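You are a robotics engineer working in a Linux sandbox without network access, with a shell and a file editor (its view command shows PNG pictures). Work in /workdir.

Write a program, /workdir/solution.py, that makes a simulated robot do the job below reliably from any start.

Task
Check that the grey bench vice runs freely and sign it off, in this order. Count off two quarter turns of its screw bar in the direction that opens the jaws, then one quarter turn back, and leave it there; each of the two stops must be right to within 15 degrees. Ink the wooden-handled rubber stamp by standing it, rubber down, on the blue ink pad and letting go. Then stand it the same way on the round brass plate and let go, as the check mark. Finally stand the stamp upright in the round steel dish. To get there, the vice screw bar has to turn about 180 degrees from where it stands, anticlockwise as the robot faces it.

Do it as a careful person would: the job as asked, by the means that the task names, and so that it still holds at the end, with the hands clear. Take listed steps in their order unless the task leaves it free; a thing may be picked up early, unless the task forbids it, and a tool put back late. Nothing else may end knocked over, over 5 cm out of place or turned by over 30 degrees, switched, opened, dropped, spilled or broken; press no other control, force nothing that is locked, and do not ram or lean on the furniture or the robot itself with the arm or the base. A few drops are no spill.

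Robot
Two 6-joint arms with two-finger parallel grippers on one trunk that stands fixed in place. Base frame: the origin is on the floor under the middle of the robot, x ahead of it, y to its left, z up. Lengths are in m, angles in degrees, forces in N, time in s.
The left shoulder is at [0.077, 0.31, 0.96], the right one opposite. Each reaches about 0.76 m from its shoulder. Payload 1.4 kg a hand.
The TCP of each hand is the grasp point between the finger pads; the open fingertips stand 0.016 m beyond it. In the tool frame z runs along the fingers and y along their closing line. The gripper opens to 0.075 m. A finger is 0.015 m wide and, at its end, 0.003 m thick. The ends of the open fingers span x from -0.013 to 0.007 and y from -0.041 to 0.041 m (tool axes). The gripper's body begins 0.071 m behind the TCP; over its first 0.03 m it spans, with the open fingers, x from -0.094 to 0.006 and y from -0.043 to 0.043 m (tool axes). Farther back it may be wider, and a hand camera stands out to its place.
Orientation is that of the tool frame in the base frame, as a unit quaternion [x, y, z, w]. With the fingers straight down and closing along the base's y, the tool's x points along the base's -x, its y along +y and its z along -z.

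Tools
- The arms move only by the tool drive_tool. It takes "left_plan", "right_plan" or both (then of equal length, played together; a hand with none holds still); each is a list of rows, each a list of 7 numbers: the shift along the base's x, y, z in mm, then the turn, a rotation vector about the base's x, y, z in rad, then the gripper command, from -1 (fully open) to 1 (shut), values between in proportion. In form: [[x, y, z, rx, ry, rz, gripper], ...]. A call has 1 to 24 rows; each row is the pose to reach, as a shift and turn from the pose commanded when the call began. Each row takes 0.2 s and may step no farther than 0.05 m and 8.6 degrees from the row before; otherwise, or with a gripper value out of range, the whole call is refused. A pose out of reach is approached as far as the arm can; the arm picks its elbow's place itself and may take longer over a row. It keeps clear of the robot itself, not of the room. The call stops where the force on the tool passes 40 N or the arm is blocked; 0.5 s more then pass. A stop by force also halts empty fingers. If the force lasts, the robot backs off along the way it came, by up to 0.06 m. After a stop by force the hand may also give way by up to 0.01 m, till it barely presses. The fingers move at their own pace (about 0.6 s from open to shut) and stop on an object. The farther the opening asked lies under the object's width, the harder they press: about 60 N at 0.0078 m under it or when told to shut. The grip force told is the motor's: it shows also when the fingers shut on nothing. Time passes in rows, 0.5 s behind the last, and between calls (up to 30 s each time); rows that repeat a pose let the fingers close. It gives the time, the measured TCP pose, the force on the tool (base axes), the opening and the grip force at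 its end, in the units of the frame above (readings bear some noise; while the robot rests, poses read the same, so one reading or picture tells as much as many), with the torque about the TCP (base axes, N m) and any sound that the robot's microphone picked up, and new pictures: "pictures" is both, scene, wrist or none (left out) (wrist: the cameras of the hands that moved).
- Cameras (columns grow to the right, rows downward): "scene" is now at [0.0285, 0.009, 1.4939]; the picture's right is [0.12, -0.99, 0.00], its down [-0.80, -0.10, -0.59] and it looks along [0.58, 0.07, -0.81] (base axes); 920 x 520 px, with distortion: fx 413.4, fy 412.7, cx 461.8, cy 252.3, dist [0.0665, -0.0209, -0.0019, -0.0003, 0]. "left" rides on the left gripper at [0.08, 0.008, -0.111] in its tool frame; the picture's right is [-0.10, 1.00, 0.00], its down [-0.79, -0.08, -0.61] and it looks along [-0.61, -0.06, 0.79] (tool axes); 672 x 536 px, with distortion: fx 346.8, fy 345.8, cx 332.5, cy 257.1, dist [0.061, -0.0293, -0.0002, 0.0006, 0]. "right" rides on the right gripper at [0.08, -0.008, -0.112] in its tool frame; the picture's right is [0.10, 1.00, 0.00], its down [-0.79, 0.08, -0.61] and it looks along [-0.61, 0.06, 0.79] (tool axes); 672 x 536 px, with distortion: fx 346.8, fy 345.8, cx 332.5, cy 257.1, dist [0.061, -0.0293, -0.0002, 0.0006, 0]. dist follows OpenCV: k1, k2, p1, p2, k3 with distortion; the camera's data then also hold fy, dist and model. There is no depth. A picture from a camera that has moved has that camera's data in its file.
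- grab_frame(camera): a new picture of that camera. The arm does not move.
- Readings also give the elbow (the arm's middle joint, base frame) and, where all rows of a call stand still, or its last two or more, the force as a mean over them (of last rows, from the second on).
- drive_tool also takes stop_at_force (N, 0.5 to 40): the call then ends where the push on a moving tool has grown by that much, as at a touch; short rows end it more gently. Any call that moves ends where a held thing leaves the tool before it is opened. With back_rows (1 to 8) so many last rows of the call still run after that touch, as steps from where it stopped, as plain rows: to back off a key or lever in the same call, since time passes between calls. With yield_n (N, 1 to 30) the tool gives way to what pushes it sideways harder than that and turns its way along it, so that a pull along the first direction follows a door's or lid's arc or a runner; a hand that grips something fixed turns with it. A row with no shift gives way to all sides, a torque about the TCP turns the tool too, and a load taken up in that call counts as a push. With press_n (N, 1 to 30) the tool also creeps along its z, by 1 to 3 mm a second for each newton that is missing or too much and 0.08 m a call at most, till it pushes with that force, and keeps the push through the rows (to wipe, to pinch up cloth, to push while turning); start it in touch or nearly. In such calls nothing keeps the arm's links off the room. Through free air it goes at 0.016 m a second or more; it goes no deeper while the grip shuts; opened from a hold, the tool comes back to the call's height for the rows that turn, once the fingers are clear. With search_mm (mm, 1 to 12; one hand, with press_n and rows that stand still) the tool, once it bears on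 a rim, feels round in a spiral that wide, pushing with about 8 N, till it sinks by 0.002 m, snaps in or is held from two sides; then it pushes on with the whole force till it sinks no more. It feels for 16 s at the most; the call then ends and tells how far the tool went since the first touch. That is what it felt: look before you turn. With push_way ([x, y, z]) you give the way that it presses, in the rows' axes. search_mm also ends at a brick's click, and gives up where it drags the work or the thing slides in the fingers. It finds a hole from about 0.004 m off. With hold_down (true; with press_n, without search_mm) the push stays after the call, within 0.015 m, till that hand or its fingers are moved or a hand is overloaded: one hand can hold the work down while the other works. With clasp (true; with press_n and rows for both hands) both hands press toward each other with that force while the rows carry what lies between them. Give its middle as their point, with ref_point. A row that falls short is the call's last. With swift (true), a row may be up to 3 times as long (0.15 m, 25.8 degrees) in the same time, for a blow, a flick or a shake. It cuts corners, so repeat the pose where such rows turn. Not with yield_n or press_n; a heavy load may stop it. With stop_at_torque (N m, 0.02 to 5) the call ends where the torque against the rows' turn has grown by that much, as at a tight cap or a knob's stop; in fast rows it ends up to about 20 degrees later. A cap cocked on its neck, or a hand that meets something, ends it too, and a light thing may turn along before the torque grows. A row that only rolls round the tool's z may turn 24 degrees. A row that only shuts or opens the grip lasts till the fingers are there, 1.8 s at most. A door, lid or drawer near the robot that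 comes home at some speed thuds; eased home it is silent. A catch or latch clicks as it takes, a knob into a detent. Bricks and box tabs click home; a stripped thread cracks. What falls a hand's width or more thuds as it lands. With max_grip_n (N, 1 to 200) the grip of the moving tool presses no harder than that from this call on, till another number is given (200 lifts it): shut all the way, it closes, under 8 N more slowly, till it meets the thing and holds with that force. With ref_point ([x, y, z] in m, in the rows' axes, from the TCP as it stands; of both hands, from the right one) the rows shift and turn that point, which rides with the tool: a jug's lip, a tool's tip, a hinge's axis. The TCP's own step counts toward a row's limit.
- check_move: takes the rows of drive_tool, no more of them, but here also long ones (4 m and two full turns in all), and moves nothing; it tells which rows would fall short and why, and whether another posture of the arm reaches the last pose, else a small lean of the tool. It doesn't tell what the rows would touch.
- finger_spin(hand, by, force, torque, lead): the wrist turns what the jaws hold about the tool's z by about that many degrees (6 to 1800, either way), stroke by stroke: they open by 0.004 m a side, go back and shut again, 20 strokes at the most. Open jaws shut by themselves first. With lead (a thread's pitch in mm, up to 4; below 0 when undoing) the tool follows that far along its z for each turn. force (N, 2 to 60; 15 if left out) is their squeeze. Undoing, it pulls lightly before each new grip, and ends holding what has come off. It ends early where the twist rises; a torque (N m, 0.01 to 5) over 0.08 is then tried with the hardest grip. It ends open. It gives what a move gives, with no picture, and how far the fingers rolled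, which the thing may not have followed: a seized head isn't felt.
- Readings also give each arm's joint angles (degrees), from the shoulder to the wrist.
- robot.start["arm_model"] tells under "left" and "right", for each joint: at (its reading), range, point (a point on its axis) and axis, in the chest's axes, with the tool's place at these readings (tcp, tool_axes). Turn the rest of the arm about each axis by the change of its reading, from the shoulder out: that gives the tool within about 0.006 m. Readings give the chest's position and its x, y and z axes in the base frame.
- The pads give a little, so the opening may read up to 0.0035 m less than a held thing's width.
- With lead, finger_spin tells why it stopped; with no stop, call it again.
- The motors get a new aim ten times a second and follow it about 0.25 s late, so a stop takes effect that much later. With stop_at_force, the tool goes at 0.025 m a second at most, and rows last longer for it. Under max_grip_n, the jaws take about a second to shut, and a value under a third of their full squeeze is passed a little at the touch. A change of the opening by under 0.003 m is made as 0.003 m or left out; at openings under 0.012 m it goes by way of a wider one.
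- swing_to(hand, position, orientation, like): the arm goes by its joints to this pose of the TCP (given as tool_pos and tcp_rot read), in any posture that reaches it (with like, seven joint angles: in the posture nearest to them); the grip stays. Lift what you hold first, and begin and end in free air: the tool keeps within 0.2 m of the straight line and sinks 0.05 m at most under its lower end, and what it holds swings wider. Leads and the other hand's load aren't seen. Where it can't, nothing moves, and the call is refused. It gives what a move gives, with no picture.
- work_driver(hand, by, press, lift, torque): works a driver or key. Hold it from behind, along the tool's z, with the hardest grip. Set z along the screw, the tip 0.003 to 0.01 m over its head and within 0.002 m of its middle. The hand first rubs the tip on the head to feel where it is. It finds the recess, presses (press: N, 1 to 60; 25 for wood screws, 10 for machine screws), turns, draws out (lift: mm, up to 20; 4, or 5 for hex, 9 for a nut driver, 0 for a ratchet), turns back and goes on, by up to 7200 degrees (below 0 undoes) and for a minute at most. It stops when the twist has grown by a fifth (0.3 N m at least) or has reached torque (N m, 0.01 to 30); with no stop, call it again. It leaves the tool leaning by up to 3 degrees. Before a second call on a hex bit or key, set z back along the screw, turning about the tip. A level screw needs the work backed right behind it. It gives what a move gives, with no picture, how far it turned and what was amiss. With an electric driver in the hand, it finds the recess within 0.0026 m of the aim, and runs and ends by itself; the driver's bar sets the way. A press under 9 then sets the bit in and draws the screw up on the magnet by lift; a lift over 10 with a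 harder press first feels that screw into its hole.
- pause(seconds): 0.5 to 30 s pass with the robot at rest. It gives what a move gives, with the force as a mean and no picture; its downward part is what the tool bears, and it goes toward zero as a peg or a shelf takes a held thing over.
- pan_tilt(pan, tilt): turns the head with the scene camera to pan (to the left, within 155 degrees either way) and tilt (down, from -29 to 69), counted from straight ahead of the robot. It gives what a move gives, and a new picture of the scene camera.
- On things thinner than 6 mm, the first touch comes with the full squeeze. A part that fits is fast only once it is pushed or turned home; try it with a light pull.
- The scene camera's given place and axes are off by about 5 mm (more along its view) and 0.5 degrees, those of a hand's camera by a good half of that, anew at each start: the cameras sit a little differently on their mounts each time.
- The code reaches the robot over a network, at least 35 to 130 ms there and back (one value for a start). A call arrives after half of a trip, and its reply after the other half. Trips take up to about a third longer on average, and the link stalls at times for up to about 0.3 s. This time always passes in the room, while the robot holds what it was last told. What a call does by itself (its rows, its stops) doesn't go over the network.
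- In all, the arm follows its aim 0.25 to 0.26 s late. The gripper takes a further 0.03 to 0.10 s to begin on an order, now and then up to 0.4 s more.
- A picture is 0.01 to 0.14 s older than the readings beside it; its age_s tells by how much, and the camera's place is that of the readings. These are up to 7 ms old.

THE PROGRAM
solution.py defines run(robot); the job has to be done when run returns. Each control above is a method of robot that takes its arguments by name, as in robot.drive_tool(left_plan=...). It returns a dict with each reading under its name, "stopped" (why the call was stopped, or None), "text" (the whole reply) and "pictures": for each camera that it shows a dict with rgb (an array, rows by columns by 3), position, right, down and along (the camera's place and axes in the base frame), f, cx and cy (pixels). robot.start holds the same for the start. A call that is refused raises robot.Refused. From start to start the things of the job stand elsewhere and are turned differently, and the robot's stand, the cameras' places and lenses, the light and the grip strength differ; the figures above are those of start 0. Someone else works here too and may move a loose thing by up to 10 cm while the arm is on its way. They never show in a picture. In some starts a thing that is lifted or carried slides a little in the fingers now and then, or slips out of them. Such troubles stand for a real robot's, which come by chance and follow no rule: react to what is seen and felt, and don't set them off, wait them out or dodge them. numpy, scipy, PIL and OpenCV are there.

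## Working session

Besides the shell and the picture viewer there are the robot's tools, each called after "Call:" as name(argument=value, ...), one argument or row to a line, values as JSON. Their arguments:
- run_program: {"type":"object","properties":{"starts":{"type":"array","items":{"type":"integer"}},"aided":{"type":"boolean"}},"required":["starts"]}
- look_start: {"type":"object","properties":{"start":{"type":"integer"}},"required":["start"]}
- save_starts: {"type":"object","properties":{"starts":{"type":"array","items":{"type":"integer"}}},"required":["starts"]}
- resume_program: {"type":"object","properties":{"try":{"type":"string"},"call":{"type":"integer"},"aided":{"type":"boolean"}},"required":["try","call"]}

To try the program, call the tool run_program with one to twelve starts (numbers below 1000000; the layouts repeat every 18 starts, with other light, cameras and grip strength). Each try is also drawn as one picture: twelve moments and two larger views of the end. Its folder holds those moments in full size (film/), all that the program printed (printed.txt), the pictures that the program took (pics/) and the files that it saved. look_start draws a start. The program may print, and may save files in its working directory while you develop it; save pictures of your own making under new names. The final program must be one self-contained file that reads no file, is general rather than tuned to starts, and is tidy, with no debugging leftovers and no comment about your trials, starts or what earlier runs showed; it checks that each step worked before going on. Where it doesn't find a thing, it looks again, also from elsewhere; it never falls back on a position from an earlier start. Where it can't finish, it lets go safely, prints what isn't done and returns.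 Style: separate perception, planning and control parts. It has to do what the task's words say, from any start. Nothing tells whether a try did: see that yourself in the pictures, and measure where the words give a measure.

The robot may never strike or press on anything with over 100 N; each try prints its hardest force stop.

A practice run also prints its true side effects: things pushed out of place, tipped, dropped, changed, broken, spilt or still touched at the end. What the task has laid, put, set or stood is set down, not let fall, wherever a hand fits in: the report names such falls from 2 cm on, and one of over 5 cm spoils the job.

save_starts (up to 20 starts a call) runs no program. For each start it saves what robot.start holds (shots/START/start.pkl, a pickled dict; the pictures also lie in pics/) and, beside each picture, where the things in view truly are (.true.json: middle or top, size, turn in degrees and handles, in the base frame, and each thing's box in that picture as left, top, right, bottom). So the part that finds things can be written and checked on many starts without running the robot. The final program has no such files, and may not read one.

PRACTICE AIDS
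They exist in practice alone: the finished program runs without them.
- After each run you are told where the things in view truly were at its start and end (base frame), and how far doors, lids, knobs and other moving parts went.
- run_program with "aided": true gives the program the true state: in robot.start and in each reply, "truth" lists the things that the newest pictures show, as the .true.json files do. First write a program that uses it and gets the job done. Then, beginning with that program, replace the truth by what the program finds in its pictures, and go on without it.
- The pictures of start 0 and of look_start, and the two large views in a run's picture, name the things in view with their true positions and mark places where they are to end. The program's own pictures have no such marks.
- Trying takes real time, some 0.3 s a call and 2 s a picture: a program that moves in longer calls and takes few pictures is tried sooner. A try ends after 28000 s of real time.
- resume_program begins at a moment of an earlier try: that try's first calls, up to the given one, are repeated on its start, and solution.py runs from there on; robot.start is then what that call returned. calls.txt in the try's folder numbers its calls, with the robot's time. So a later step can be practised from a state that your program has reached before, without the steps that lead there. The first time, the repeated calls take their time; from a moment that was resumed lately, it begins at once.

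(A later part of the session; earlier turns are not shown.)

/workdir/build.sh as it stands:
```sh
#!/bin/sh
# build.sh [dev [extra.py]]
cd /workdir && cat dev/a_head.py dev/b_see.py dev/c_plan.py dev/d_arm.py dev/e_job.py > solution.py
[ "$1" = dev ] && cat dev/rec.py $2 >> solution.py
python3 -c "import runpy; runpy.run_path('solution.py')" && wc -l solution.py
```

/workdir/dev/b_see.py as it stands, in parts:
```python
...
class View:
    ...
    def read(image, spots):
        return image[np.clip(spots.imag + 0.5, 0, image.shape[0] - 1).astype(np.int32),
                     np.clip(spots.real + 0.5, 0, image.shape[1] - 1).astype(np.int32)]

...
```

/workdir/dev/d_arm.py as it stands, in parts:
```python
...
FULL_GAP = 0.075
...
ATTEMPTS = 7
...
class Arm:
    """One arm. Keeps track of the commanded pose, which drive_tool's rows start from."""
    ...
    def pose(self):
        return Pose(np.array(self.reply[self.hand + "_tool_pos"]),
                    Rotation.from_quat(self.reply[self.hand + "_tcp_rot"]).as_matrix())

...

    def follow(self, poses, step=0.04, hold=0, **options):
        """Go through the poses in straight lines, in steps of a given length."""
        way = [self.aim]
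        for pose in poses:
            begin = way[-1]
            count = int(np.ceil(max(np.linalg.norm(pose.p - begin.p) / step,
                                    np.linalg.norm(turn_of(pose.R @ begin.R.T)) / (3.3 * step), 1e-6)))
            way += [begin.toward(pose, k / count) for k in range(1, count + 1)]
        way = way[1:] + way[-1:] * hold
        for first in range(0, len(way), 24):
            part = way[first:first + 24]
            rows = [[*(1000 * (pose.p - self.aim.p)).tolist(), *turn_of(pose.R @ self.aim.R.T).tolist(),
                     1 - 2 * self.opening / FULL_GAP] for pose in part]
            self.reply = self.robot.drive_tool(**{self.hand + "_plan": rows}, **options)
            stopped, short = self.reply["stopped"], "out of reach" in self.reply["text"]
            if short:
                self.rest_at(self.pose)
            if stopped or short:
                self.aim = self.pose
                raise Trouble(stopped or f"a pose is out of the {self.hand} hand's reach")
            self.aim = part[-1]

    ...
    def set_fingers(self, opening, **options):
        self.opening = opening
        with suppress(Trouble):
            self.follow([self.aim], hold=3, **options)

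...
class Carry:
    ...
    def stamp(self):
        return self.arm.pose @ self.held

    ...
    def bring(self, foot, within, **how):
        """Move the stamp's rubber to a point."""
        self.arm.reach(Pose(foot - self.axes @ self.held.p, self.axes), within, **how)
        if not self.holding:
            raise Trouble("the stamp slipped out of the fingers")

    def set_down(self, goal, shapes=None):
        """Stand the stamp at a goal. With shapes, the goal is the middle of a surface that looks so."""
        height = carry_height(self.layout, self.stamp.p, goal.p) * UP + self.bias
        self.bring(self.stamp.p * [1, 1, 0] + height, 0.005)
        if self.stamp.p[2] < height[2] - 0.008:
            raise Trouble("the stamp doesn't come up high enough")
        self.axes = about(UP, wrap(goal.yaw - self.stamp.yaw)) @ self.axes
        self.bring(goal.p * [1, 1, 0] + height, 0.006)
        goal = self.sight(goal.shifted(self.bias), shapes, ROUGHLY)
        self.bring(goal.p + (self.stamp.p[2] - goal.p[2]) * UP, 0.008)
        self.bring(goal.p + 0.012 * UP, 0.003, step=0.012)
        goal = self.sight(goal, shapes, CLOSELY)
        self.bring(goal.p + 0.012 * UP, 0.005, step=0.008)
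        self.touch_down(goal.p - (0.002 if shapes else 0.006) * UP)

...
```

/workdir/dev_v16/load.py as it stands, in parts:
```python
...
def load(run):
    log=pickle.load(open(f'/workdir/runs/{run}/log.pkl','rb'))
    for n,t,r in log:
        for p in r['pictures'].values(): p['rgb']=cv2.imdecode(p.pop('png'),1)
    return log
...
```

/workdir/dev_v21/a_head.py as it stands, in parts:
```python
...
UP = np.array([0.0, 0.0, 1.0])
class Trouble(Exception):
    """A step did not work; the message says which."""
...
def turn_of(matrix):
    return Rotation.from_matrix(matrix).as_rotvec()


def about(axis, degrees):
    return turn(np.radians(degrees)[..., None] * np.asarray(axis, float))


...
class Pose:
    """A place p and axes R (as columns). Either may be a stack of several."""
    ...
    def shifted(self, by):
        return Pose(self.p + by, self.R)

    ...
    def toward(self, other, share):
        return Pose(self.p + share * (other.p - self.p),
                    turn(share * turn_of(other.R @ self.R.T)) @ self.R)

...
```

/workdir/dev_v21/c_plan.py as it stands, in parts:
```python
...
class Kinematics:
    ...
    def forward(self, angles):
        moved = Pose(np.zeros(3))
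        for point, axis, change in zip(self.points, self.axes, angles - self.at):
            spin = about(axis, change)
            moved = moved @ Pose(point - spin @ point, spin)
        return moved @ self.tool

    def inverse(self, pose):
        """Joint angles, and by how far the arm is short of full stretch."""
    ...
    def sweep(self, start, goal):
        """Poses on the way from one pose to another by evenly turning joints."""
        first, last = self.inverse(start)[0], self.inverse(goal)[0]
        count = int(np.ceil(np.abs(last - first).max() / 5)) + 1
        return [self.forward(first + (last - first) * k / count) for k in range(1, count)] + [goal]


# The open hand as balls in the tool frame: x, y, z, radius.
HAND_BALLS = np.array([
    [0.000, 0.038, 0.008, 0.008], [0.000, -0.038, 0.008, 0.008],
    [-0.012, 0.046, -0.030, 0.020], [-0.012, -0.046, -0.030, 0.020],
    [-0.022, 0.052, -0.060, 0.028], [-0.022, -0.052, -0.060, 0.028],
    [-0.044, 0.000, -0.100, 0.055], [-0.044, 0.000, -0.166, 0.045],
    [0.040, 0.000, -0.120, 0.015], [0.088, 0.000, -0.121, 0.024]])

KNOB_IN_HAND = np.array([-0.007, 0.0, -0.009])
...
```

```bash
cd /workdir && cat > dev/x_replay.py <<'P'

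def real_run(robot):
    arm = Arm.__new__(Arm); arm.robot = robot; arm.hand = 'right'; arm.reply = robot.start; arm.opening = 0.0
    arm.aim = Pose(np.array([0.7201, -0.1244, 0.9311]), arm.pose.R)
    import json
    start0 = pickle.load(open('/workdir/runs/024_start5/log.pkl', 'rb'))[0][2] if False else None
    def sample(tag, n):
        out = []
        for _ in range(n):
            r = robot.grab_frame(camera='right'); s = next((q for q in r['truth'] if q['name'].startswith('rubber')), None)
            out.append((r['time_s'] - r['pictures']['right']['age_s'], round(1000 * (s['centre'][2] - 0.889)), round(1000 * (r['right_tool_pos'][2] - 0.8868)) if 'right_tool_pos' in r else 0))
        print(tag, ' '.join(f'{t - out[0][0]:.2f}:{z}/{zr}' for t, z, zr in out))
    def rows(goal, shares):
        way = [arm.aim.toward(goal, s) for s in shares]
        arm.reply = robot.drive_tool(right_plan=[[*(1000 * (p.p - arm.aim.p)).tolist(), *turn_of(p.R @ arm.aim.R.T).tolist(), 1] for p in way]); arm.aim = goal
    ease = lambda n: (1 - np.cos(np.pi * np.arange(1, n + 1) / n)) / 2
    home = arm.aim.shifted([-0.008, 0, 0.02]); goal = home.toward(Pose(np.array([0.5547, 0.1503, 0.95]), about(UP, 50.0) @ arm.aim.R), 0.15)
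    rows(home, ease(8)); robot.pause(seconds=3)
    rows(goal, np.arange(1, 4) / 3); sample('fast', 16)
    rows(home, ease(12)); robot.pause(seconds=3)
    rows(goal, ease(6)); sample('ease6', 7)
    rows(home, ease(12)); robot.pause(seconds=3)
    rows(goal, ease(10)); sample('ease10', 7)
P
./build.sh dev dev/x_replay.py
```

```text
1216 solution.py
```

Call:
resume_program(
  try="024_start5",
  call=32,
  aided=true,
)

```text
start 5: the program crashed; ended at 77 s after 4 calls; force stops 0; side effects: stamp is still touched; picture: runs/027_start5/film.png
truly, at the start (base frame, m): vice screw bar middle [0.425, 0.31, 0.896], turned to 0.0 degrees (shut 0.0, open 200.0); rubber stamp middle [0.699, -0.118, 0.889], turned 160.0 degrees; ink pad top [0.662, 0.1, 0.864], turned -2.0 degrees; brass blanking plate middle [0.575, -0.025, 0.854], turned 81.0 degrees; steel parts dish middle [0.544, -0.272, 0.871], turned -90.0 degrees; vice jaw middle [0.5, 0.31, 0.92], slid to 0.0 (shut 0.0, open 0.08); pipe stand middle [0.815, -0.3, 0.867], turned -90.0 degrees; pipe stub middle [0.815, -0.32, 0.913], turned -120.0 degrees; pipe stub middle [0.815, -0.28, 0.913], turned -105.0 degrees; pipe stub middle [0.815, -0.36, 0.913], turned -135.0 degrees; pipe stub middle [0.815, -0.24, 0.913], turned -90.0 degrees; stop end middle [0.813, -0.453, 0.873], turned -90.0 degrees
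truly, at the end (base frame, m): vice screw bar middle [0.425, 0.31, 0.896], turned to 0.0 degrees (shut 0.0, open 200.0); rubber stamp middle [0.653, -0.087, 0.915], turned 167.0 degrees; ink pad top [0.662, 0.1, 0.864], turned -2.0 degrees; brass blanking plate middle [0.575, -0.025, 0.854], turned 81.0 degrees; steel parts dish middle [0.544, -0.272, 0.871], turned -90.0 degrees; blue test piece middle [0.85, -0.11, 0.921], turned -50.0 degrees; red test piece middle [0.85, -0.05, 0.921], turned -70.0 degrees; steel tray middle [0.85, -0.05, 0.862], turned -92.0 degrees; grey test piece middle [0.85, 0.01, 0.921], turned -90.0 degrees; pipe stub middle [0.815, -0.24, 0.913], turned -90.0 degrees; ink pad middle [0.663, 0.136, 0.858], turned -2.0 degrees; pipe stub middle [0.815, -0.28, 0.913], turned -105.0 degrees; pipe stand middle [0.815, -0.3, 0.867], turned -90.0 degrees; pipe stub middle [0.815, -0.32, 0.913], turned -120.0 degrees; index card middle [0.85, 0.125, 0.851], turned 2.0 degrees; pipe stub middle [0.815, -0.36, 0.913], turned -135.0 degrees
truly, parts that move: vice screw bar turns from 0 (shut) to 200 (open) degrees: 0 at the start, 0 to 0 on the way, 0 at the end; vice jaw slides from 0 (shut) to 80 (open) mm: 0 at the start, 0 to 0 on the way, 0 at the end
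Traceback (most recent call last):
  File "solution.py", line 1192, in run
    try: real_run(REC)
         ~~~~~~~~^^^^^
  File "solution.py", line 1212, in real_run
    rows(goal, np.arange(1, 4) / 3); sample('fast', 16)
                                     ~~~~~~^^^^^^^^^^^^
  File "solution.py", line 1204, in sample
    out.append((r['time_s'] - r['pictures']['right']['age_s'], round(1000 * (s['centre'][2] - 0.889)), round(1000 * (r['right_tool_pos'][2] - 0.8868)) if 'right_tool_pos' in r else 0))
                ~^^^^^^^^^^
KeyError: 'time_s'
```

```bash
cd /workdir && sed -i "s/out.append((r\['time_s'\] - r\['pictures'\]\['right'\]\['age_s'\],/out.append((-r['pictures']['right'].get('age_s', 0),/; s/        print(tag, ' '.join/        print('t', robot.pause(seconds=0.5)['time_s'] - 0.5 - arm.reply['time_s'])\n        print(tag, ' '.join/" dev/x_replay.py && ./build.sh dev dev/x_replay.py; cat runs/027_start5/calls.txt
```

```text
1217 solution.py
1 1.2 s drive_tool
2 3.7 s drive_tool
3 4.9 s drive_tool
4 7.7 s drive_tool
5 8.8 s pan_tilt
6 12.9 s pan_tilt
7 21.6 s drive_tool
8 23.0 s drive_tool
9 23.8 s drive_tool
10 27.4 s drive_tool
11 28.1 s drive_tool
12 28.9 s drive_tool
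13 31.3 s drive_tool
14 33.1 s drive_tool
15 34.1 s drive_tool
16 35.6 s drive_tool
17 36.6 s drive_tool
18 38.4 s drive_tool
19 43.8 s drive_tool
20 44.9 s pan_tilt
21 53.8 s drive_tool
22 55.2 s drive_tool
23 56.0 s drive_tool
24 59.3 s drive_tool
25 60.1 s drive_tool
26 60.9 s drive_tool
27 63.1 s drive_tool
28 64.8 s drive_tool
29 66.0 s drive_tool
30 67.4 s drive_tool
31 68.6 s drive_tool
32 69.6 s drive_tool
33 71.8 s drive_tool
34 75.4 s pause
35 76.6 s drive_tool
36 76.7 s grab_frame
```

Call:
resume_program(
  try="024_start5",
  call=32,
  aided=true,
)

```text
start 5: the program ran to its end; ended at 100 s after 42 calls; force stops 0; side effects: stamp is still touched; picture: runs/028_start5/film.png
truly, at the start (base frame, m): vice screw bar middle [0.425, 0.31, 0.896], turned to 0.0 degrees (shut 0.0, open 200.0); rubber stamp middle [0.699, -0.118, 0.889], turned 160.0 degrees; ink pad top [0.662, 0.1, 0.864], turned -2.0 degrees; brass blanking plate middle [0.575, -0.025, 0.854], turned 81.0 degrees; steel parts dish middle [0.544, -0.272, 0.871], turned -90.0 degrees; vice jaw middle [0.5, 0.31, 0.92], slid to 0.0 (shut 0.0, open 0.08); pipe stand middle [0.815, -0.3, 0.867], turned -90.0 degrees; pipe stub middle [0.815, -0.32, 0.913], turned -120.0 degrees; pipe stub middle [0.815, -0.28, 0.913], turned -105.0 degrees; pipe stub middle [0.815, -0.36, 0.913], turned -135.0 degrees; pipe stub middle [0.815, -0.24, 0.913], turned -90.0 degrees; stop end middle [0.813, -0.453, 0.873], turned -90.0 degrees
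truly, at the end (base frame, m): vice screw bar middle [0.425, 0.31, 0.896], turned to 0.0 degrees (shut 0.0, open 200.0); rubber stamp middle [0.663, -0.083, 0.938], turned 167.0 degrees; ink pad top [0.662, 0.1, 0.864], turned -2.0 degrees; brass blanking plate middle [0.575, -0.025, 0.854], turned 81.0 degrees; steel parts dish middle [0.544, -0.272, 0.871], turned -90.0 degrees; blue test piece middle [0.85, -0.11, 0.921], turned -50.0 degrees; red test piece middle [0.85, -0.05, 0.921], turned -70.0 degrees; grey test piece middle [0.85, 0.01, 0.921], turned -90.0 degrees; steel tray middle [0.85, -0.05, 0.862], turned -92.0 degrees; pipe stub middle [0.815, -0.24, 0.913], turned -90.0 degrees; ink pad middle [0.663, 0.136, 0.858], turned -2.0 degrees; pipe stub middle [0.815, -0.28, 0.913], turned -105.0 degrees; pipe stand middle [0.815, -0.3, 0.867], turned -90.0 degrees; pipe stub middle [0.815, -0.32, 0.913], turned -120.0 degrees; index card middle [0.85, 0.125, 0.851], turned 2.0 degrees; pipe stub middle [0.815, -0.36, 0.913], turned -135.0 degrees
truly, parts that move: vice screw bar turns from 0 (shut) to 200 (open) degrees: 0 at the start, 0 to 0 on the way, 0 at the end; vice jaw slides from 0 (shut) to 80 (open) mm: 0 at the start, 0 to 0 on the way, 0 at the end
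t 2.200000000000003
fast 0.00:25/0 0.00:29/0 -0.02:35/0 -0.02:41/0 -0.02:45/0 -0.01:46/0 -0.01:46/0 -0.00:46/0 -0.01:46/0 -0.03:46/0 -0.03:46/0 -0.00:46/0 -0.00:46/0 -0.03:46/0 -0.02:46/0 -0.02:46/0
t 1.2999999999999972
ease6 0.00:46/0 -0.01:46/0 -0.00:46/0 -0.00:46/0 -0.01:46/0 0.01:46/0 0.01:46/0
t 1.3000000000000114
ease10 0.00:49/0 0.01:49/0 0.02:49/0 0.02:49/0 0.01:49/0 0.02:49/0 0.01:49/0
```

```bash
cd /workdir && python3 - <<'P'
s=open('dev/c_plan.py').read()
s=s.replace('''        return [self.forward(first + (last - first) * k / count) for k in range(1, count)] + [goal]
''','''        return [self.forward(first + (last - first) * k / count) for k in range(1, count)] + [goal]

    def pace(self, start, goal, step):
        """Poses on a straight line, a step apart; closer where the big joints would turn fast."""
        shares = np.linspace(0, 1, 13)
        angles = np.array([self.inverse(start.toward(goal, share))[0][:3] for share in shares])
        length = max(np.linalg.norm(goal.p - start.p), np.linalg.norm(turn_of(goal.R @ start.R.T)) / 3.3, 1e-6)
        marks = np.cumsum([0, *np.maximum(length * shares[1], np.abs(np.diff(angles, axis=0)).max(1) / 130)])
        stops = np.linspace(0, marks[-1], int(np.ceil(marks[-1] / step)) + 1)[1:]
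        return [start.toward(goal, share) for share in np.interp(stops, marks, shares)]
''')
open('dev/c_plan.py','w').write(s)
s=open('dev/d_arm.py').read()
a=s.index('    def follow('); b=s.index('            self.reply = self.robot.drive_tool')
s=s[:a]+'''    def follow(self, poses, step=0.04, **options):
        """Go through the poses in straight lines. Start and stop are eased, as a jerk sets the arm swinging."""
        way = [row for begin, end in zip([self.aim, *poses], poses) for row in self.model.pace(begin, end, step)]
        for first in range(0, len(way), 22):
            part = way[first:first + 22]
            moves = np.array([[*(1000 * (pose.p - self.aim.p)), *turn_of(pose.R @ self.aim.R.T)]
                              for pose in [self.aim] * 2 + part + part[-1:] * 2])
            rows = [[*move.tolist(), 1 - 2 * self.opening / FULL_GAP]
                    for move in (moves[:-2] + moves[1:-1] + moves[2:]) / 3]
'''+s[b:]
s=s.replace("self.follow([self.aim], hold=3, **options)","self.follow([self.aim] * 2, **options)")
s=s.replace('''        self.bring(self.stamp.p * [1, 1, 0] + height, 0.005)
        if self.stamp.p[2] < height[2] - 0.008:
            raise Trouble("the stamp doesn't come up high enough")
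''','''        self.lift(self.stamp.p * [1, 1, 0] + height)
''')
s=s.replace('''    def set_down(self, goal''','''    def lift(self, foot):
        """Raise the stamp to a point or beyond; coming back down would leave the joints slack to sag."""
        for _ in range(ATTEMPTS):
            self.bring(foot, 0.003, tries=1)
            if self.stamp.p[2] > foot[2] - 0.004:
                return
        raise Trouble("the stamp doesn't come up high enough")

    def set_down(self, goal''')
open('dev/d_arm.py','w').write(s)
P
grep -n "hold" dev/d_arm.py dev/e_job.py | grep -v holding; ./build.sh dev; cat dev/rep.py | head -40
```

```text
1204 solution.py
# compact report of runs (needs truth)
import sys,glob,pickle,re,os
exec(open('/workdir/dev/env.py').read())
for d in sorted(sum((glob.glob(f'/workdir/runs/{a}*') for a in sys.argv[1:]),[])):
    log=pickle.load(open(d+'/log.pkl','rb')); F=pickle.load(open(d+'/finds.pkl','rb')); out=os.path.basename(d)[4:]+':'; last=None; T={}; held=[]
    for n,t,r in log:
        if not r.get('truth') or not r['pictures']: continue
        T.update(truths(r['truth']))
        if n=='pan_tilt' and 'stand_stamp' in t and 'stamp' in T:
            s=T['stamp']
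            if last is not None and np.linalg.norm(s.p-last)>.003:
                k=min(('pad','plate','dish'),key=lambda k:np.linalg.norm(T[k].p-s.p) if k in T else 9); l=T[k].inverse()@s
                out+=f" {k}({1000*l.p[0]:.0f},{1000*l.p[1]:.0f}"+(f",{wrap(l.yaw,180):.0f}°)" if k=='pad' else ')') if np.linalg.norm(l.p)<.06 else ' bench'
                if T['tilt']>2: out+=f"TILT{T['tilt']}"
            last=s.p
        if 'set_down' in t and 'stamp' in T: held.append(T['tilt'])
    sc={}
    for f in F: sc.setdefault((f[1],f[0]),[]).append(f[6])
    lo={k:min([max(v) for (kk,i),v in sc.items() if kk==k],default=0) for k in('vice','stamp','pad','plate','dish')}
    tr=open(d+'/trace.txt').read()
    print(out,'| tilt',max(held,default=0),'| least',' '.join(f'{k[:2]}{v:.2f}' for k,v in lo.items()),'|',' '.join(m for m in re.findall(r'miss(\[[^\]]*\])',tr) if max(map(abs,eval(m)))>4),'| stops',tr.count('STOP'))
```

Call:
run_program(
  starts=[5,23,11,20,308,310,2,7],
  aided=true,
)

```text
start 5: the program ran to its end; ended at 315 s after 131 calls; force stops 0; side effects: none; picture: runs/029_start5/film.png
truly, at the start (base frame, m): vice screw bar middle [0.425, 0.31, 0.896], turned to 0.0 degrees (shut 0.0, open 200.0); rubber stamp middle [0.699, -0.118, 0.889], turned 160.0 degrees; ink pad top [0.662, 0.1, 0.864], turned -2.0 degrees; brass blanking plate middle [0.575, -0.025, 0.854], turned 81.0 degrees; steel parts dish middle [0.544, -0.272, 0.871], turned -90.0 degrees; vice jaw middle [0.5, 0.31, 0.92], slid to 0.0 (shut 0.0, open 0.08); pipe stand middle [0.815, -0.3, 0.867], turned -90.0 degrees; pipe stub middle [0.815, -0.32, 0.913], turned -120.0 degrees; pipe stub middle [0.815, -0.28, 0.913], turned -105.0 degrees;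 pipe stub middle [0.815, -0.36, 0.913], turned -135.0 degrees; pipe stub middle [0.815, -0.24, 0.913], turned -90.0 degrees; stop end middle [0.813, -0.453, 0.873], turned -90.0 degrees
truly, at the end (base frame, m): vice screw bar middle [0.423, 0.31, 0.896], turned to 92.2 degrees (shut 0.0, open 200.0); rubber stamp middle [0.547, -0.273, 0.903], turned 152.0 degrees; ink pad top [0.662, 0.1, 0.864], turned -2.0 degrees; brass blanking plate middle [0.575, -0.025, 0.854], turned 81.0 degrees; steel parts dish middle [0.544, -0.272, 0.871], turned -90.0 degrees; vice jaw middle [0.498, 0.31, 0.92], slid to 0.0015 (shut 0.0, open 0.08)
truly, parts that move: vice screw bar turns from 0 (shut) to 200 (open) degrees: 0 at the start, 0 to 181.5 on the way, 92.2 at the end; vice jaw slides from 0 (shut) to 80 (open) mm: 0 at the start, 0 to 3 on the way, 1.5 at the end; kitchen scale tare button slides from 0 (shut) to 2 (open) mm: -0 at the start, -0 to -0 on the way, -0 at the end
The vice is checked and signed off.

start 23: the program ran to its end; ended at 228 s after 88 calls; force stops 0; side effects: flange on the floor; flange was pushed out of place; picture: runs/029_start23/film.png
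truly, at the start (base frame, m): vice screw bar middle [0.425, 0.31, 0.896], turned to 0.0 degrees (shut 0.0, open 200.0); rubber stamp middle [0.699, -0.118, 0.889], turned 160.0 degrees; ink pad top [0.662, 0.1, 0.864], turned -2.0 degrees; brass blanking plate middle [0.575, -0.025, 0.854], turned 81.0 degrees; steel parts dish middle [0.544, -0.272, 0.871], turned -90.0 degrees; vice jaw middle [0.5, 0.31, 0.92], slid to 0.0 (shut 0.0, open 0.08); pipe stand middle [0.815, -0.3, 0.867], turned -90.0 degrees; pipe stub middle [0.815, -0.32, 0.913], turned -120.0 degrees; pipe stub middle [0.815, -0.28, 0.913], turned -105.0 degrees; pipe stub middle [0.815, -0.36, 0.913], turned -135.0 degrees; pipe stub middle [0.815, -0.24, 0.913], turned -90.0 degrees; stop end middle [0.813, -0.453, 0.873], turned -90.0 degrees
truly, at the end (base frame, m): vice screw bar middle [0.423, 0.31, 0.896], turned to 92.5 degrees (shut 0.0, open 200.0); rubber stamp middle [0.647, 0.107, 0.903], turned 175.0 degrees; ink pad top [0.662, 0.1, 0.864], turned -2.0 degrees; brass blanking plate middle [0.397, 0.067, 0.004], turned 82.0 degrees; steel parts dish middle [0.544, -0.272, 0.871], turned -90.0 degrees; vice jaw middle [0.498, 0.31, 0.92], slid to 0.0015 (shut 0.0, open 0.08)
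truly, parts that move: vice screw bar turns from 0 (shut) to 200 (open) degrees: 0 at the start, 0 to 181.2 on the way, 92.5 at the end; vice jaw slides from 0 (shut) to 80 (open) mm: 0 at the start, 0 to 3 on the way, 1.5 at the end; kitchen scale tare button slides from 0 (shut) to 2 (open) mm: -0 at the start, -0 to -0 on the way, -0 at the end
Stopped: the plate can't be found. Not done: stamping the plate, standing the stamp in the dish.

start 11: the program ran to its end; ended at 282 s after 125 calls; force stops 0; side effects: none; picture: runs/029_start11/film.png
truly, at the start (base frame, m): vice screw bar middle [0.325, 0.21, 0.896], turned to 0.0 degrees (shut 0.0, open 200.0); rubber stamp middle [0.589, -0.136, 0.889], turned 90.0 degrees; ink pad top [0.512, 0.047, 0.864], turned -65.0 degrees; brass blanking plate middle [0.499, -0.105, 0.854], turned 180.0 degrees; steel parts dish middle [0.554, -0.384, 0.871], turned 174.0 degrees; vice jaw middle [0.4, 0.21, 0.92], slid to 0.0 (shut 0.0, open 0.08); pipe stub middle [0.715, -0.34, 0.913], turned -90.0 degrees; pipe stub middle [0.715, -0.38, 0.913], turned -105.0 degrees; pipe stand middle [0.715, -0.4, 0.867], turned -90.0 degrees; pipe stub middle [0.715, -0.42, 0.913], turned -120.0 degrees; pipe stub middle [0.715, -0.46, 0.913], turned -135.0 degrees; blue test piece middle [0.75, -0.21, 0.921], turned -50.0 degrees; ink pad middle [0.545, 0.062, 0.858], turned -65.0 degrees; steel tray middle [0.75, -0.15, 0.862], turned -92.0 degrees; red test piece middle [0.75, -0.15, 0.921], turned -70.0 degrees; stop end middle [0.713, -0.553, 0.873], turned -90.0 degrees
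truly, at the end (base frame, m): vice screw bar middle [0.323, 0.21, 0.896], turned to 92.8 degrees (shut 0.0, open 200.0); rubber stamp middle [0.559, -0.382, 0.903], turned 115.0 degrees; ink pad top [0.512, 0.047, 0.864], turned -65.0 degrees; brass blanking plate middle [0.499, -0.105, 0.854], turned 180.0 degrees; steel parts dish middle [0.554, -0.384, 0.871], turned 174.0 degrees; vice jaw middle [0.398, 0.21, 0.92], slid to 0.0015 (shut 0.0, open 0.08)
truly, parts that move: vice screw bar turns from 0 (shut) to 200 (open) degrees: 0 at the start, 0 to 185.9 on the way, 92.8 at the end; vice jaw slides from 0 (shut) to 80 (open) mm: 0 at the start, 0 to 3.1 on the way, 1.5 at the end; kitchen scale tare button slides from 0 (shut) to 2 (open) mm: -0 at the start, -0 to -0 on the way, -0 at the end; crimper power switch turns from 0 (shut) to 60 (open) degrees: 0 at the start, 0 to 0 on the way, 0 at the end
Taking the screw bar anew: stopped in row 22 (left hand): the held thing left the tool; the commanded pose is now the measured one.
The vice is checked and signed off.

start 20: the program ran to its end; ended at 341 s after 144 calls; force stops 0; side effects: none; picture: runs/029_start20/film.png
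truly, at the start (base frame, m): vice screw bar middle [0.375, 0.21, 0.896], turned to -0.0 degrees (shut 0.0, open 200.0); rubber stamp middle [0.654, -0.11, 0.889], turned 178.0 degrees; ink pad top [0.524, 0.037, 0.864], turned -63.0 degrees; brass blanking plate middle [0.482, -0.108, 0.854], turned 167.0 degrees; steel parts dish middle [0.591, -0.286, 0.871], turned 77.0 degrees; vice jaw middle [0.45, 0.21, 0.92], slid to -0.0 (shut 0.0, open 0.08); pipe stub middle [0.765, -0.34, 0.913], turned -90.0 degrees; pipe stub middle [0.765, -0.38, 0.913], turned -105.0 degrees; ink pad middle [0.556, 0.054, 0.858], turned -63.0 degrees; pipe stand middle [0.765, -0.4, 0.867], turned -90.0 degrees; pipe stub middle [0.765, -0.42, 0.913], turned -120.0 degrees; pipe stub middle [0.765, -0.46, 0.913], turned -135.0 degrees; blue test piece middle [0.8, -0.21, 0.921], turned -50.0 degrees; steel tray middle [0.8, -0.15, 0.862], turned -92.0 degrees; red test piece middle [0.8, -0.15, 0.921], turned -70.0 degrees; stop end middle [0.763, -0.553, 0.873], turned -90.0 degrees
truly, at the end (base frame, m): vice screw bar middle [0.373, 0.21, 0.896], turned to 96.5 degrees (shut 0.0, open 200.0); rubber stamp middle [0.594, -0.29, 0.903], turned 114.0 degrees; ink pad top [0.524, 0.037, 0.864], turned -63.0 degrees; brass blanking plate middle [0.482, -0.108, 0.854], turned 168.0 degrees; steel parts dish middle [0.591, -0.286, 0.871], turned 77.0 degrees; vice jaw middle [0.448, 0.21, 0.92], slid to 0.0016 (shut 0.0, open 0.08)
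truly, parts that move: vice screw bar turns from 0 (shut) to 200 (open) degrees: -0 at the start, -0 to 185.4 on the way, 96.5 at the end; vice jaw slides from 0 (shut) to 80 (open) mm: -0 at the start, -0 to 3.1 on the way, 1.6 at the end; kitchen scale tare button slides from 0 (shut) to 2 (open) mm: -0 at the start, -0 to -0 on the way, -0 at the end; crimper power switch turns from 0 (shut) to 60 (open) degrees: 0 at the start, 0 to 0 on the way, 0 at the end
Taking the screw bar anew: stopped in row 16 (left hand): the force on the tool changed by as much as was asked; the commanded pose now lies on the row's line, as far along as the tool got.
The vice is checked and signed off.

start 308: the program ran to its end; ended at 308 s after 133 calls; force stops 0; side effects: none; picture: runs/029_start308/film.png
truly, at the start (base frame, m): vice screw bar middle [0.375, 0.21, 0.896], turned to 0.0 degrees (shut 0.0, open 200.0); rubber stamp middle [0.654, -0.11, 0.889], turned 178.0 degrees; ink pad top [0.524, 0.037, 0.864], turned -63.0 degrees; brass blanking plate middle [0.482, -0.108, 0.854], turned 167.0 degrees; steel parts dish middle [0.591, -0.286, 0.871], turned 77.0 degrees; vice jaw middle [0.45, 0.21, 0.92], slid to -0.0 (shut 0.0, open 0.08); pipe stub middle [0.765, -0.34, 0.913], turned -90.0 degrees; pipe stub middle [0.765, -0.38, 0.913], turned -105.0 degrees; ink pad middle [0.556, 0.054, 0.858], turned -63.0 degrees; pipe stand middle [0.765, -0.4, 0.867], turned -90.0 degrees; pipe stub middle [0.765, -0.42, 0.913], turned -120.0 degrees; pipe stub middle [0.765, -0.46, 0.913], turned -135.0 degrees; blue test piece middle [0.8, -0.21, 0.921], turned -50.0 degrees; steel tray middle [0.8, -0.15, 0.862], turned -92.0 degrees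; red test piece middle [0.8, -0.15, 0.921], turned -70.0 degrees; stop end middle [0.763, -0.553, 0.873], turned -90.0 degrees
truly, at the end (base frame, m): vice screw bar middle [0.373, 0.21, 0.896], turned to 91.0 degrees (shut 0.0, open 200.0); rubber stamp middle [0.595, -0.291, 0.903], turned 107.0 degrees; ink pad top [0.524, 0.037, 0.864], turned -63.0 degrees; brass blanking plate middle [0.482, -0.108, 0.854], turned 167.0 degrees; steel parts dish middle [0.591, -0.286, 0.871], turned 77.0 degrees; vice jaw middle [0.448, 0.21, 0.92], slid to 0.0015 (shut 0.0, open 0.08)
truly, parts that move: vice screw bar turns from 0 (shut) to 200 (open) degrees: 0 at the start, 0 to 178.4 on the way, 91 at the end; vice jaw slides from 0 (shut) to 80 (open) mm: -0 at the start, -0 to 3 on the way, 1.5 at the end; kitchen scale tare button slides from 0 (shut) to 2 (open) mm: -0 at the start, -0 to -0 on the way, -0 at the end; crimper power switch turns from 0 (shut) to 60 (open) degrees: 0 at the start, 0 to 0 on the way, 0 at the end
The vice is checked and signed off.

start 310: the program ran to its end; ended at 252 s after 105 calls; force stops 0; side effects: none; picture: runs/029_start310/film.png
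truly, at the start (base frame, m): vice screw bar middle [0.375, 0.21, 0.896], turned to 0.0 degrees (shut 0.0, open 200.0); rubber stamp middle [0.656, -0.2, 0.889], turned -32.0 degrees; ink pad top [0.536, -0.006, 0.864], turned -47.0 degrees; brass blanking plate middle [0.532, -0.138, 0.854], turned -91.0 degrees; steel parts dish middle [0.612, -0.404, 0.871], turned -167.0 degrees; vice jaw middle [0.45, 0.21, 0.92], slid to 0.0 (shut 0.0, open 0.08); ink pad middle [0.563, 0.019, 0.858], turned -47.0 degrees; pipe stub middle [0.765, -0.34, 0.913], turned -90.0 degrees; pipe stub middle [0.765, -0.38, 0.913], turned -105.0 degrees; pipe stand middle [0.765, -0.4, 0.867], turned -90.0 degrees; pipe stub middle [0.765, -0.42, 0.913], turned -120.0 degrees; pipe stub middle [0.765, -0.46, 0.913], turned -135.0 degrees; blue test piece middle [0.8, -0.21, 0.921], turned -50.0 degrees; steel tray middle [0.8, -0.15, 0.862], turned -92.0 degrees; red test piece middle [0.8, -0.15, 0.921], turned -70.0 degrees; stop end middle [0.763, -0.553, 0.873], turned -90.0 degrees
truly, at the end (base frame, m): vice screw bar middle [0.373, 0.21, 0.896], turned to 89.0 degrees (shut 0.0, open 200.0); rubber stamp middle [0.618, -0.405, 0.903], turned -62.0 degrees; ink pad top [0.536, -0.006, 0.864], turned -47.0 degrees; brass blanking plate middle [0.532, -0.138, 0.854], turned -91.0 degrees; steel parts dish middle [0.612, -0.404, 0.871], turned -167.0 degrees; vice jaw middle [0.448, 0.21, 0.92], slid to 0.0015 (shut 0.0, open 0.08)
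truly, parts that move: vice screw bar turns from 0 (shut) to 200 (open) degrees: 0 at the start, 0 to 178.5 on the way, 89 at the end; vice jaw slides from 0 (shut) to 80 (open) mm: 0 at the start, 0 to 3 on the way, 1.5 at the end; kitchen scale tare button slides from 0 (shut) to 2 (open) mm: -0 at the start, -0 to -0 on the way, -0 at the end; crimper power switch turns from 0 (shut) to 60 (open) degrees: 0 at the start, 0 to 0 on the way, 0 at the end
The vice is checked and signed off.

start 2: the program ran to its end; ended at 360 s after 155 calls; force stops 0; side effects: none; picture: runs/029_start2/film.png
truly, at the start (base frame, m): vice screw bar middle [0.375, 0.21, 0.896], turned to -0.0 degrees (shut 0.0, open 200.0); rubber stamp middle [0.654, -0.11, 0.889], turned 178.0 degrees; ink pad top [0.524, 0.037, 0.864], turned -63.0 degrees; brass blanking plate middle [0.482, -0.108, 0.854], turned 167.0 degrees; steel parts dish middle [0.591, -0.286, 0.871], turned 77.0 degrees; vice jaw middle [0.45, 0.21, 0.92], slid to -0.0 (shut 0.0, open 0.08); pipe stub middle [0.765, -0.34, 0.913], turned -90.0 degrees; ink pad middle [0.556, 0.054, 0.858], turned -63.0 degrees; pipe stub middle [0.765, -0.38, 0.913], turned -105.0 degrees; pipe stand middle [0.765, -0.4, 0.867], turned -90.0 degrees; pipe stub middle [0.765, -0.42, 0.913], turned -120.0 degrees; pipe stub middle [0.765, -0.46, 0.913], turned -135.0 degrees; blue test piece middle [0.8, -0.21, 0.921], turned -50.0 degrees; steel tray middle [0.8, -0.15, 0.862], turned -92.0 degrees; red test piece middle [0.8, -0.15, 0.921], turned -70.0 degrees; stop end middle [0.763, -0.553, 0.873], turned -90.0 degrees
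truly, at the end (base frame, m): vice screw bar middle [0.373, 0.21, 0.896], turned to 96.6 degrees (shut 0.0, open 200.0); rubber stamp middle [0.593, -0.289, 0.903], turned 99.0 degrees; ink pad top [0.524, 0.037, 0.864], turned -63.0 degrees; brass blanking plate middle [0.482, -0.108, 0.854], turned 168.0 degrees; steel parts dish middle [0.591, -0.286, 0.871], turned 77.0 degrees; vice jaw middle [0.448, 0.21, 0.92], slid to 0.0016 (shut 0.0, open 0.08)
truly, parts that move: vice screw bar turns from 0 (shut) to 200 (open) degrees: -0 at the start, -0 to 183.9 on the way, 96.6 at the end; vice jaw slides from 0 (shut) to 80 (open) mm: -0 at the start, -0 to 3.1 on the way, 1.6 at the end; kitchen scale tare button slides from 0 (shut) to 2 (open) mm: -0 at the start, -0 to -0 on the way, -0 at the end; crimper power switch turns from 0 (shut) to 60 (open) degrees: 0 at the start, 0 to 0 on the way, 0 at the end
Taking the screw bar anew: stopped in row 16 (left hand): the force on the tool changed by as much as was asked; the commanded pose now lies on the row's line, as far along as the tool got.
The vice is checked and signed off.

start 7: the program ran to its end; ended at 262 s after 113 calls; force stops 0; side effects: none; picture: runs/029_start7/film.png
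truly, at the start (base frame, m): vice screw bar middle [0.325, 0.21, 0.896], turned to 0.0 degrees (shut 0.0, open 200.0); rubber stamp middle [0.619, -0.079, 0.889], turned 149.0 degrees; ink pad top [0.431, 0.001, 0.864], turned -94.0 degrees; brass blanking plate middle [0.5, -0.141, 0.854], turned -16.0 degrees; steel parts dish middle [0.528, -0.32, 0.871], turned 39.0 degrees; vice jaw middle [0.4, 0.21, 0.92], slid to 0.0 (shut 0.0, open 0.08); ink pad middle [0.467, -0.002, 0.858], turned -94.0 degrees; pipe stub middle [0.715, -0.34, 0.913], turned -90.0 degrees; pipe stub middle [0.715, -0.38, 0.913], turned -105.0 degrees; pipe stand middle [0.715, -0.4, 0.867], turned -90.0 degrees; pipe stub middle [0.715, -0.42, 0.913], turned -120.0 degrees; pipe stub middle [0.715, -0.46, 0.913], turned -135.0 degrees; blue test piece middle [0.75, -0.21, 0.921], turned -50.0 degrees; steel tray middle [0.75, -0.15, 0.862], turned -92.0 degrees; red test piece middle [0.75, -0.15, 0.921], turned -70.0 degrees; stop end middle [0.713, -0.553, 0.873], turned -90.0 degrees
truly, at the end (base frame, m): vice screw bar middle [0.323, 0.21, 0.896], turned to 92.4 degrees (shut 0.0, open 200.0); rubber stamp middle [0.532, -0.322, 0.903], turned 96.0 degrees; ink pad top [0.431, 0.001, 0.864], turned -94.0 degrees; brass blanking plate middle [0.5, -0.141, 0.854], turned -16.0 degrees; steel parts dish middle [0.528, -0.32, 0.871], turned 39.0 degrees; vice jaw middle [0.398, 0.21, 0.92], slid to 0.0015 (shut 0.0, open 0.08)
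truly, parts that move: vice screw bar turns from 0 (shut) to 200 (open) degrees: 0 at the start, 0 to 180.1 on the way, 92.4 at the end; vice jaw slides from 0 (shut) to 80 (open) mm: 0 at the start, 0 to 3 on the way, 1.5 at the end; kitchen scale tare button slides from 0 (shut) to 2 (open) mm: -0 at the start, -0 to -0 on the way, -0 at the end; crimper power switch turns from 0 (shut) to 60 (open) degrees: 0 at the start, 0 to 0 on the way, 0 at the end
The vice is checked and signed off.
```

```bash
cd /workdir && grep -A16 -m1 'stand_stamp' runs/029_start23/trace.txt | cut -c1-250; python3 - <<'P'
import pickle,numpy as np
log=pickle.load(open('runs/029_start23/log.pkl','rb'))
for i,(n,t,r) in enumerate(log):
    if r.get('pictures') and i>28:
        T={q['name']:q for q in r.get('truth') or []}
        p=T.get('brass blanking plate'); print(i,r.get('time_s'),t,p and (p['centre'],p['yaw']))
P
```

```text
#32 t95.7 stand_stamp.survey TRUE [0.699, -0.118, 0.889] yaw 160.0 tilt 0 z 0.85 | pad 0.90 0.645,0.096 y176 | plate 0.93 0.560,-0.026 | dish 0.72 0.528,-0.270 | stamp 0.90 0.671,-0.117 y160
  plan right tilt 55 head 5 to 0.537,0.140 yaw -165 final False
#35 t107.8 pick_up.seen.look TRUE [0.699, -0.118, 0.889] yaw 160.0 tilt 0 z 0.85 | stamp 0.71 d[18,-11,-18] r[-1,3,1] | stamp 0.74 d[4,0,-1] r[-2,2,0]
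#38 t114.5 pick_up.seen.look TRUE [0.699, -0.118, 0.889] yaw 160.0 tilt 0 z 0.85 | stamp 0.68 d[8,3,6] r[-1,3,1] | stamp 0.65 d[2,1,0] r[0,2,0] | gap 28.6 | miss[-8,-3,-38] | miss[4,0,33]
  NOTE 44 set_down.bring.reach heard: thud
  NOTE 45 set_down.bring.reach heard: thud
#48 t136.4 set_down.sight.look TRUE [0.526, 0.153, 0.926] yaw -165.0 tilt 1 z 0.886 | stamp 0.64 d[2,0,2] r[0,0,0]
#51 t141.8 set_down.sight.look TRUE [0.524, 0.151, 0.901] yaw -165.0 tilt 1 z 0.861 | stamp 0.63 d[0,0,0] r[0,0,0] | miss[4,2,8]
#59 t161.1 stand_stamp.survey TRUE [0.527, 0.156, 0.889] yaw -165.0 tilt 0 z 0.85 | pad 0.90 0.645,0.096 y176 | plate 0.21 0.857,-0.025 | dish 0.71 0.528,-0.270 | stamp 0.90 0.507,0.150 y15
  plan left tilt 55 head 25 to 0.645,0.096 yaw -5 final True
#62 t174.3 pick_up.seen.look TRUE [0.527, 0.156, 0.889] yaw -165.0 tilt 0 z 0.85 | stamp 0.68 d[14,4,-1] r[1,1,0]
#65 t179.6 pick_up.seen.look TRUE [0.527, 0.156, 0.889] yaw -165.0 tilt 0 z 0.85 | stamp 0.66 d[3,0,-1] r[0,0,0] | gap 28.8 | miss[-4,1,-15]
#73 t193.8 set_down.sight.look TRUE [0.642, 0.093, 0.934] yaw 174.0 tilt 2 z 0.895 | stamp 0.65 d[1,-1,0] r[1,0,-1] | pad 0.81 d[1,5,0] r[0,0,3]
#75 t197.4 set_down.sight.look TRUE [0.64, 0.098, 0.915] yaw 174.0 tilt 3 z 0.875 | stamp 0.62 d[1,0,-1] r[0,0,0] | pad 0.60 d[4,2,7] r[0,3,-1] | pad 0.58 d[1,0,1] r[0,1,0]
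#83 t215.0 stand_stamp.survey TRUE [0.647, 0.107, 0.903] yaw 175.0 tilt 0 z 0.864 | pad 0.74 0.645,0.096 y176 | plate 0.26 0.856,-0.083 | dish 0.72 0.528,-0.270 | stamp 0.89 0.637,0.105 y175
#84 t217.2 stand_stamp.survey TRUE [0.647, 0.107, 0.903] yaw 175.0 tilt 0 z 0.864 | pad 0.75 0.645,0.096 y176 | plate 0.20 0.800,-0.026 | dish 0.72 0.528,-0.270 | stamp 0.90 0.637,0.105 y176
#85 t219.6 stand_stamp.survey TRUE [0.647, 0.107, 0.903] yaw 175.0 tilt 0 z 0.864 | pad 0.74 0.646,0.097 y-3 | plate 0.25 0.857,-0.080 | dish 0.74 0.529,-0.268 | stamp 0.90 0.639,0.108 y177
29 86.1 turn_to.sight.look ([0.575, -0.025, 0.854], 81.0)
32 95.7 stand_stamp.survey ([0.575, -0.025, 0.854], 81.0)
35 107.8 pick_up.seen.look ([0.575, -0.025, 0.854], 81.0)
38 114.5 pick_up.seen.look ([0.575, -0.025, 0.854], 81.0)
48 136.4 set_down.sight.look ([0.397, 0.067, 0.004], 82.0)
51 141.8 set_down.sight.look ([0.397, 0.067, 0.004], 82.0)
59 161.1 stand_stamp.survey ([0.397, 0.067, 0.004], 82.0)
62 174.3 pick_up.seen.look ([0.397, 0.067, 0.004], 82.0)
65 179.6 pick_up.seen.look ([0.397, 0.067, 0.004], 82.0)
73 193.8 set_down.sight.look ([0.397, 0.067, 0.004], 82.0)
75 197.4 set_down.sight.look ([0.397, 0.067, 0.004], 82.0)
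83 215.0 stand_stamp.survey ([0.397, 0.067, 0.004], 82.0)
84 217.2 stand_stamp.survey ([0.397, 0.067, 0.004], 82.0)
85 219.6 stand_stamp.survey ([0.397, 0.067, 0.004], 82.0)
86 222.1 stand_stamp.survey ([0.397, 0.067, 0.004], 82.0)
87 224.8 stand_stamp.survey ([0.397, 0.067, 0.004], 82.0)
88 227.5 stand_stamp.survey ([0.397, 0.067, 0.004], 82.0)
```

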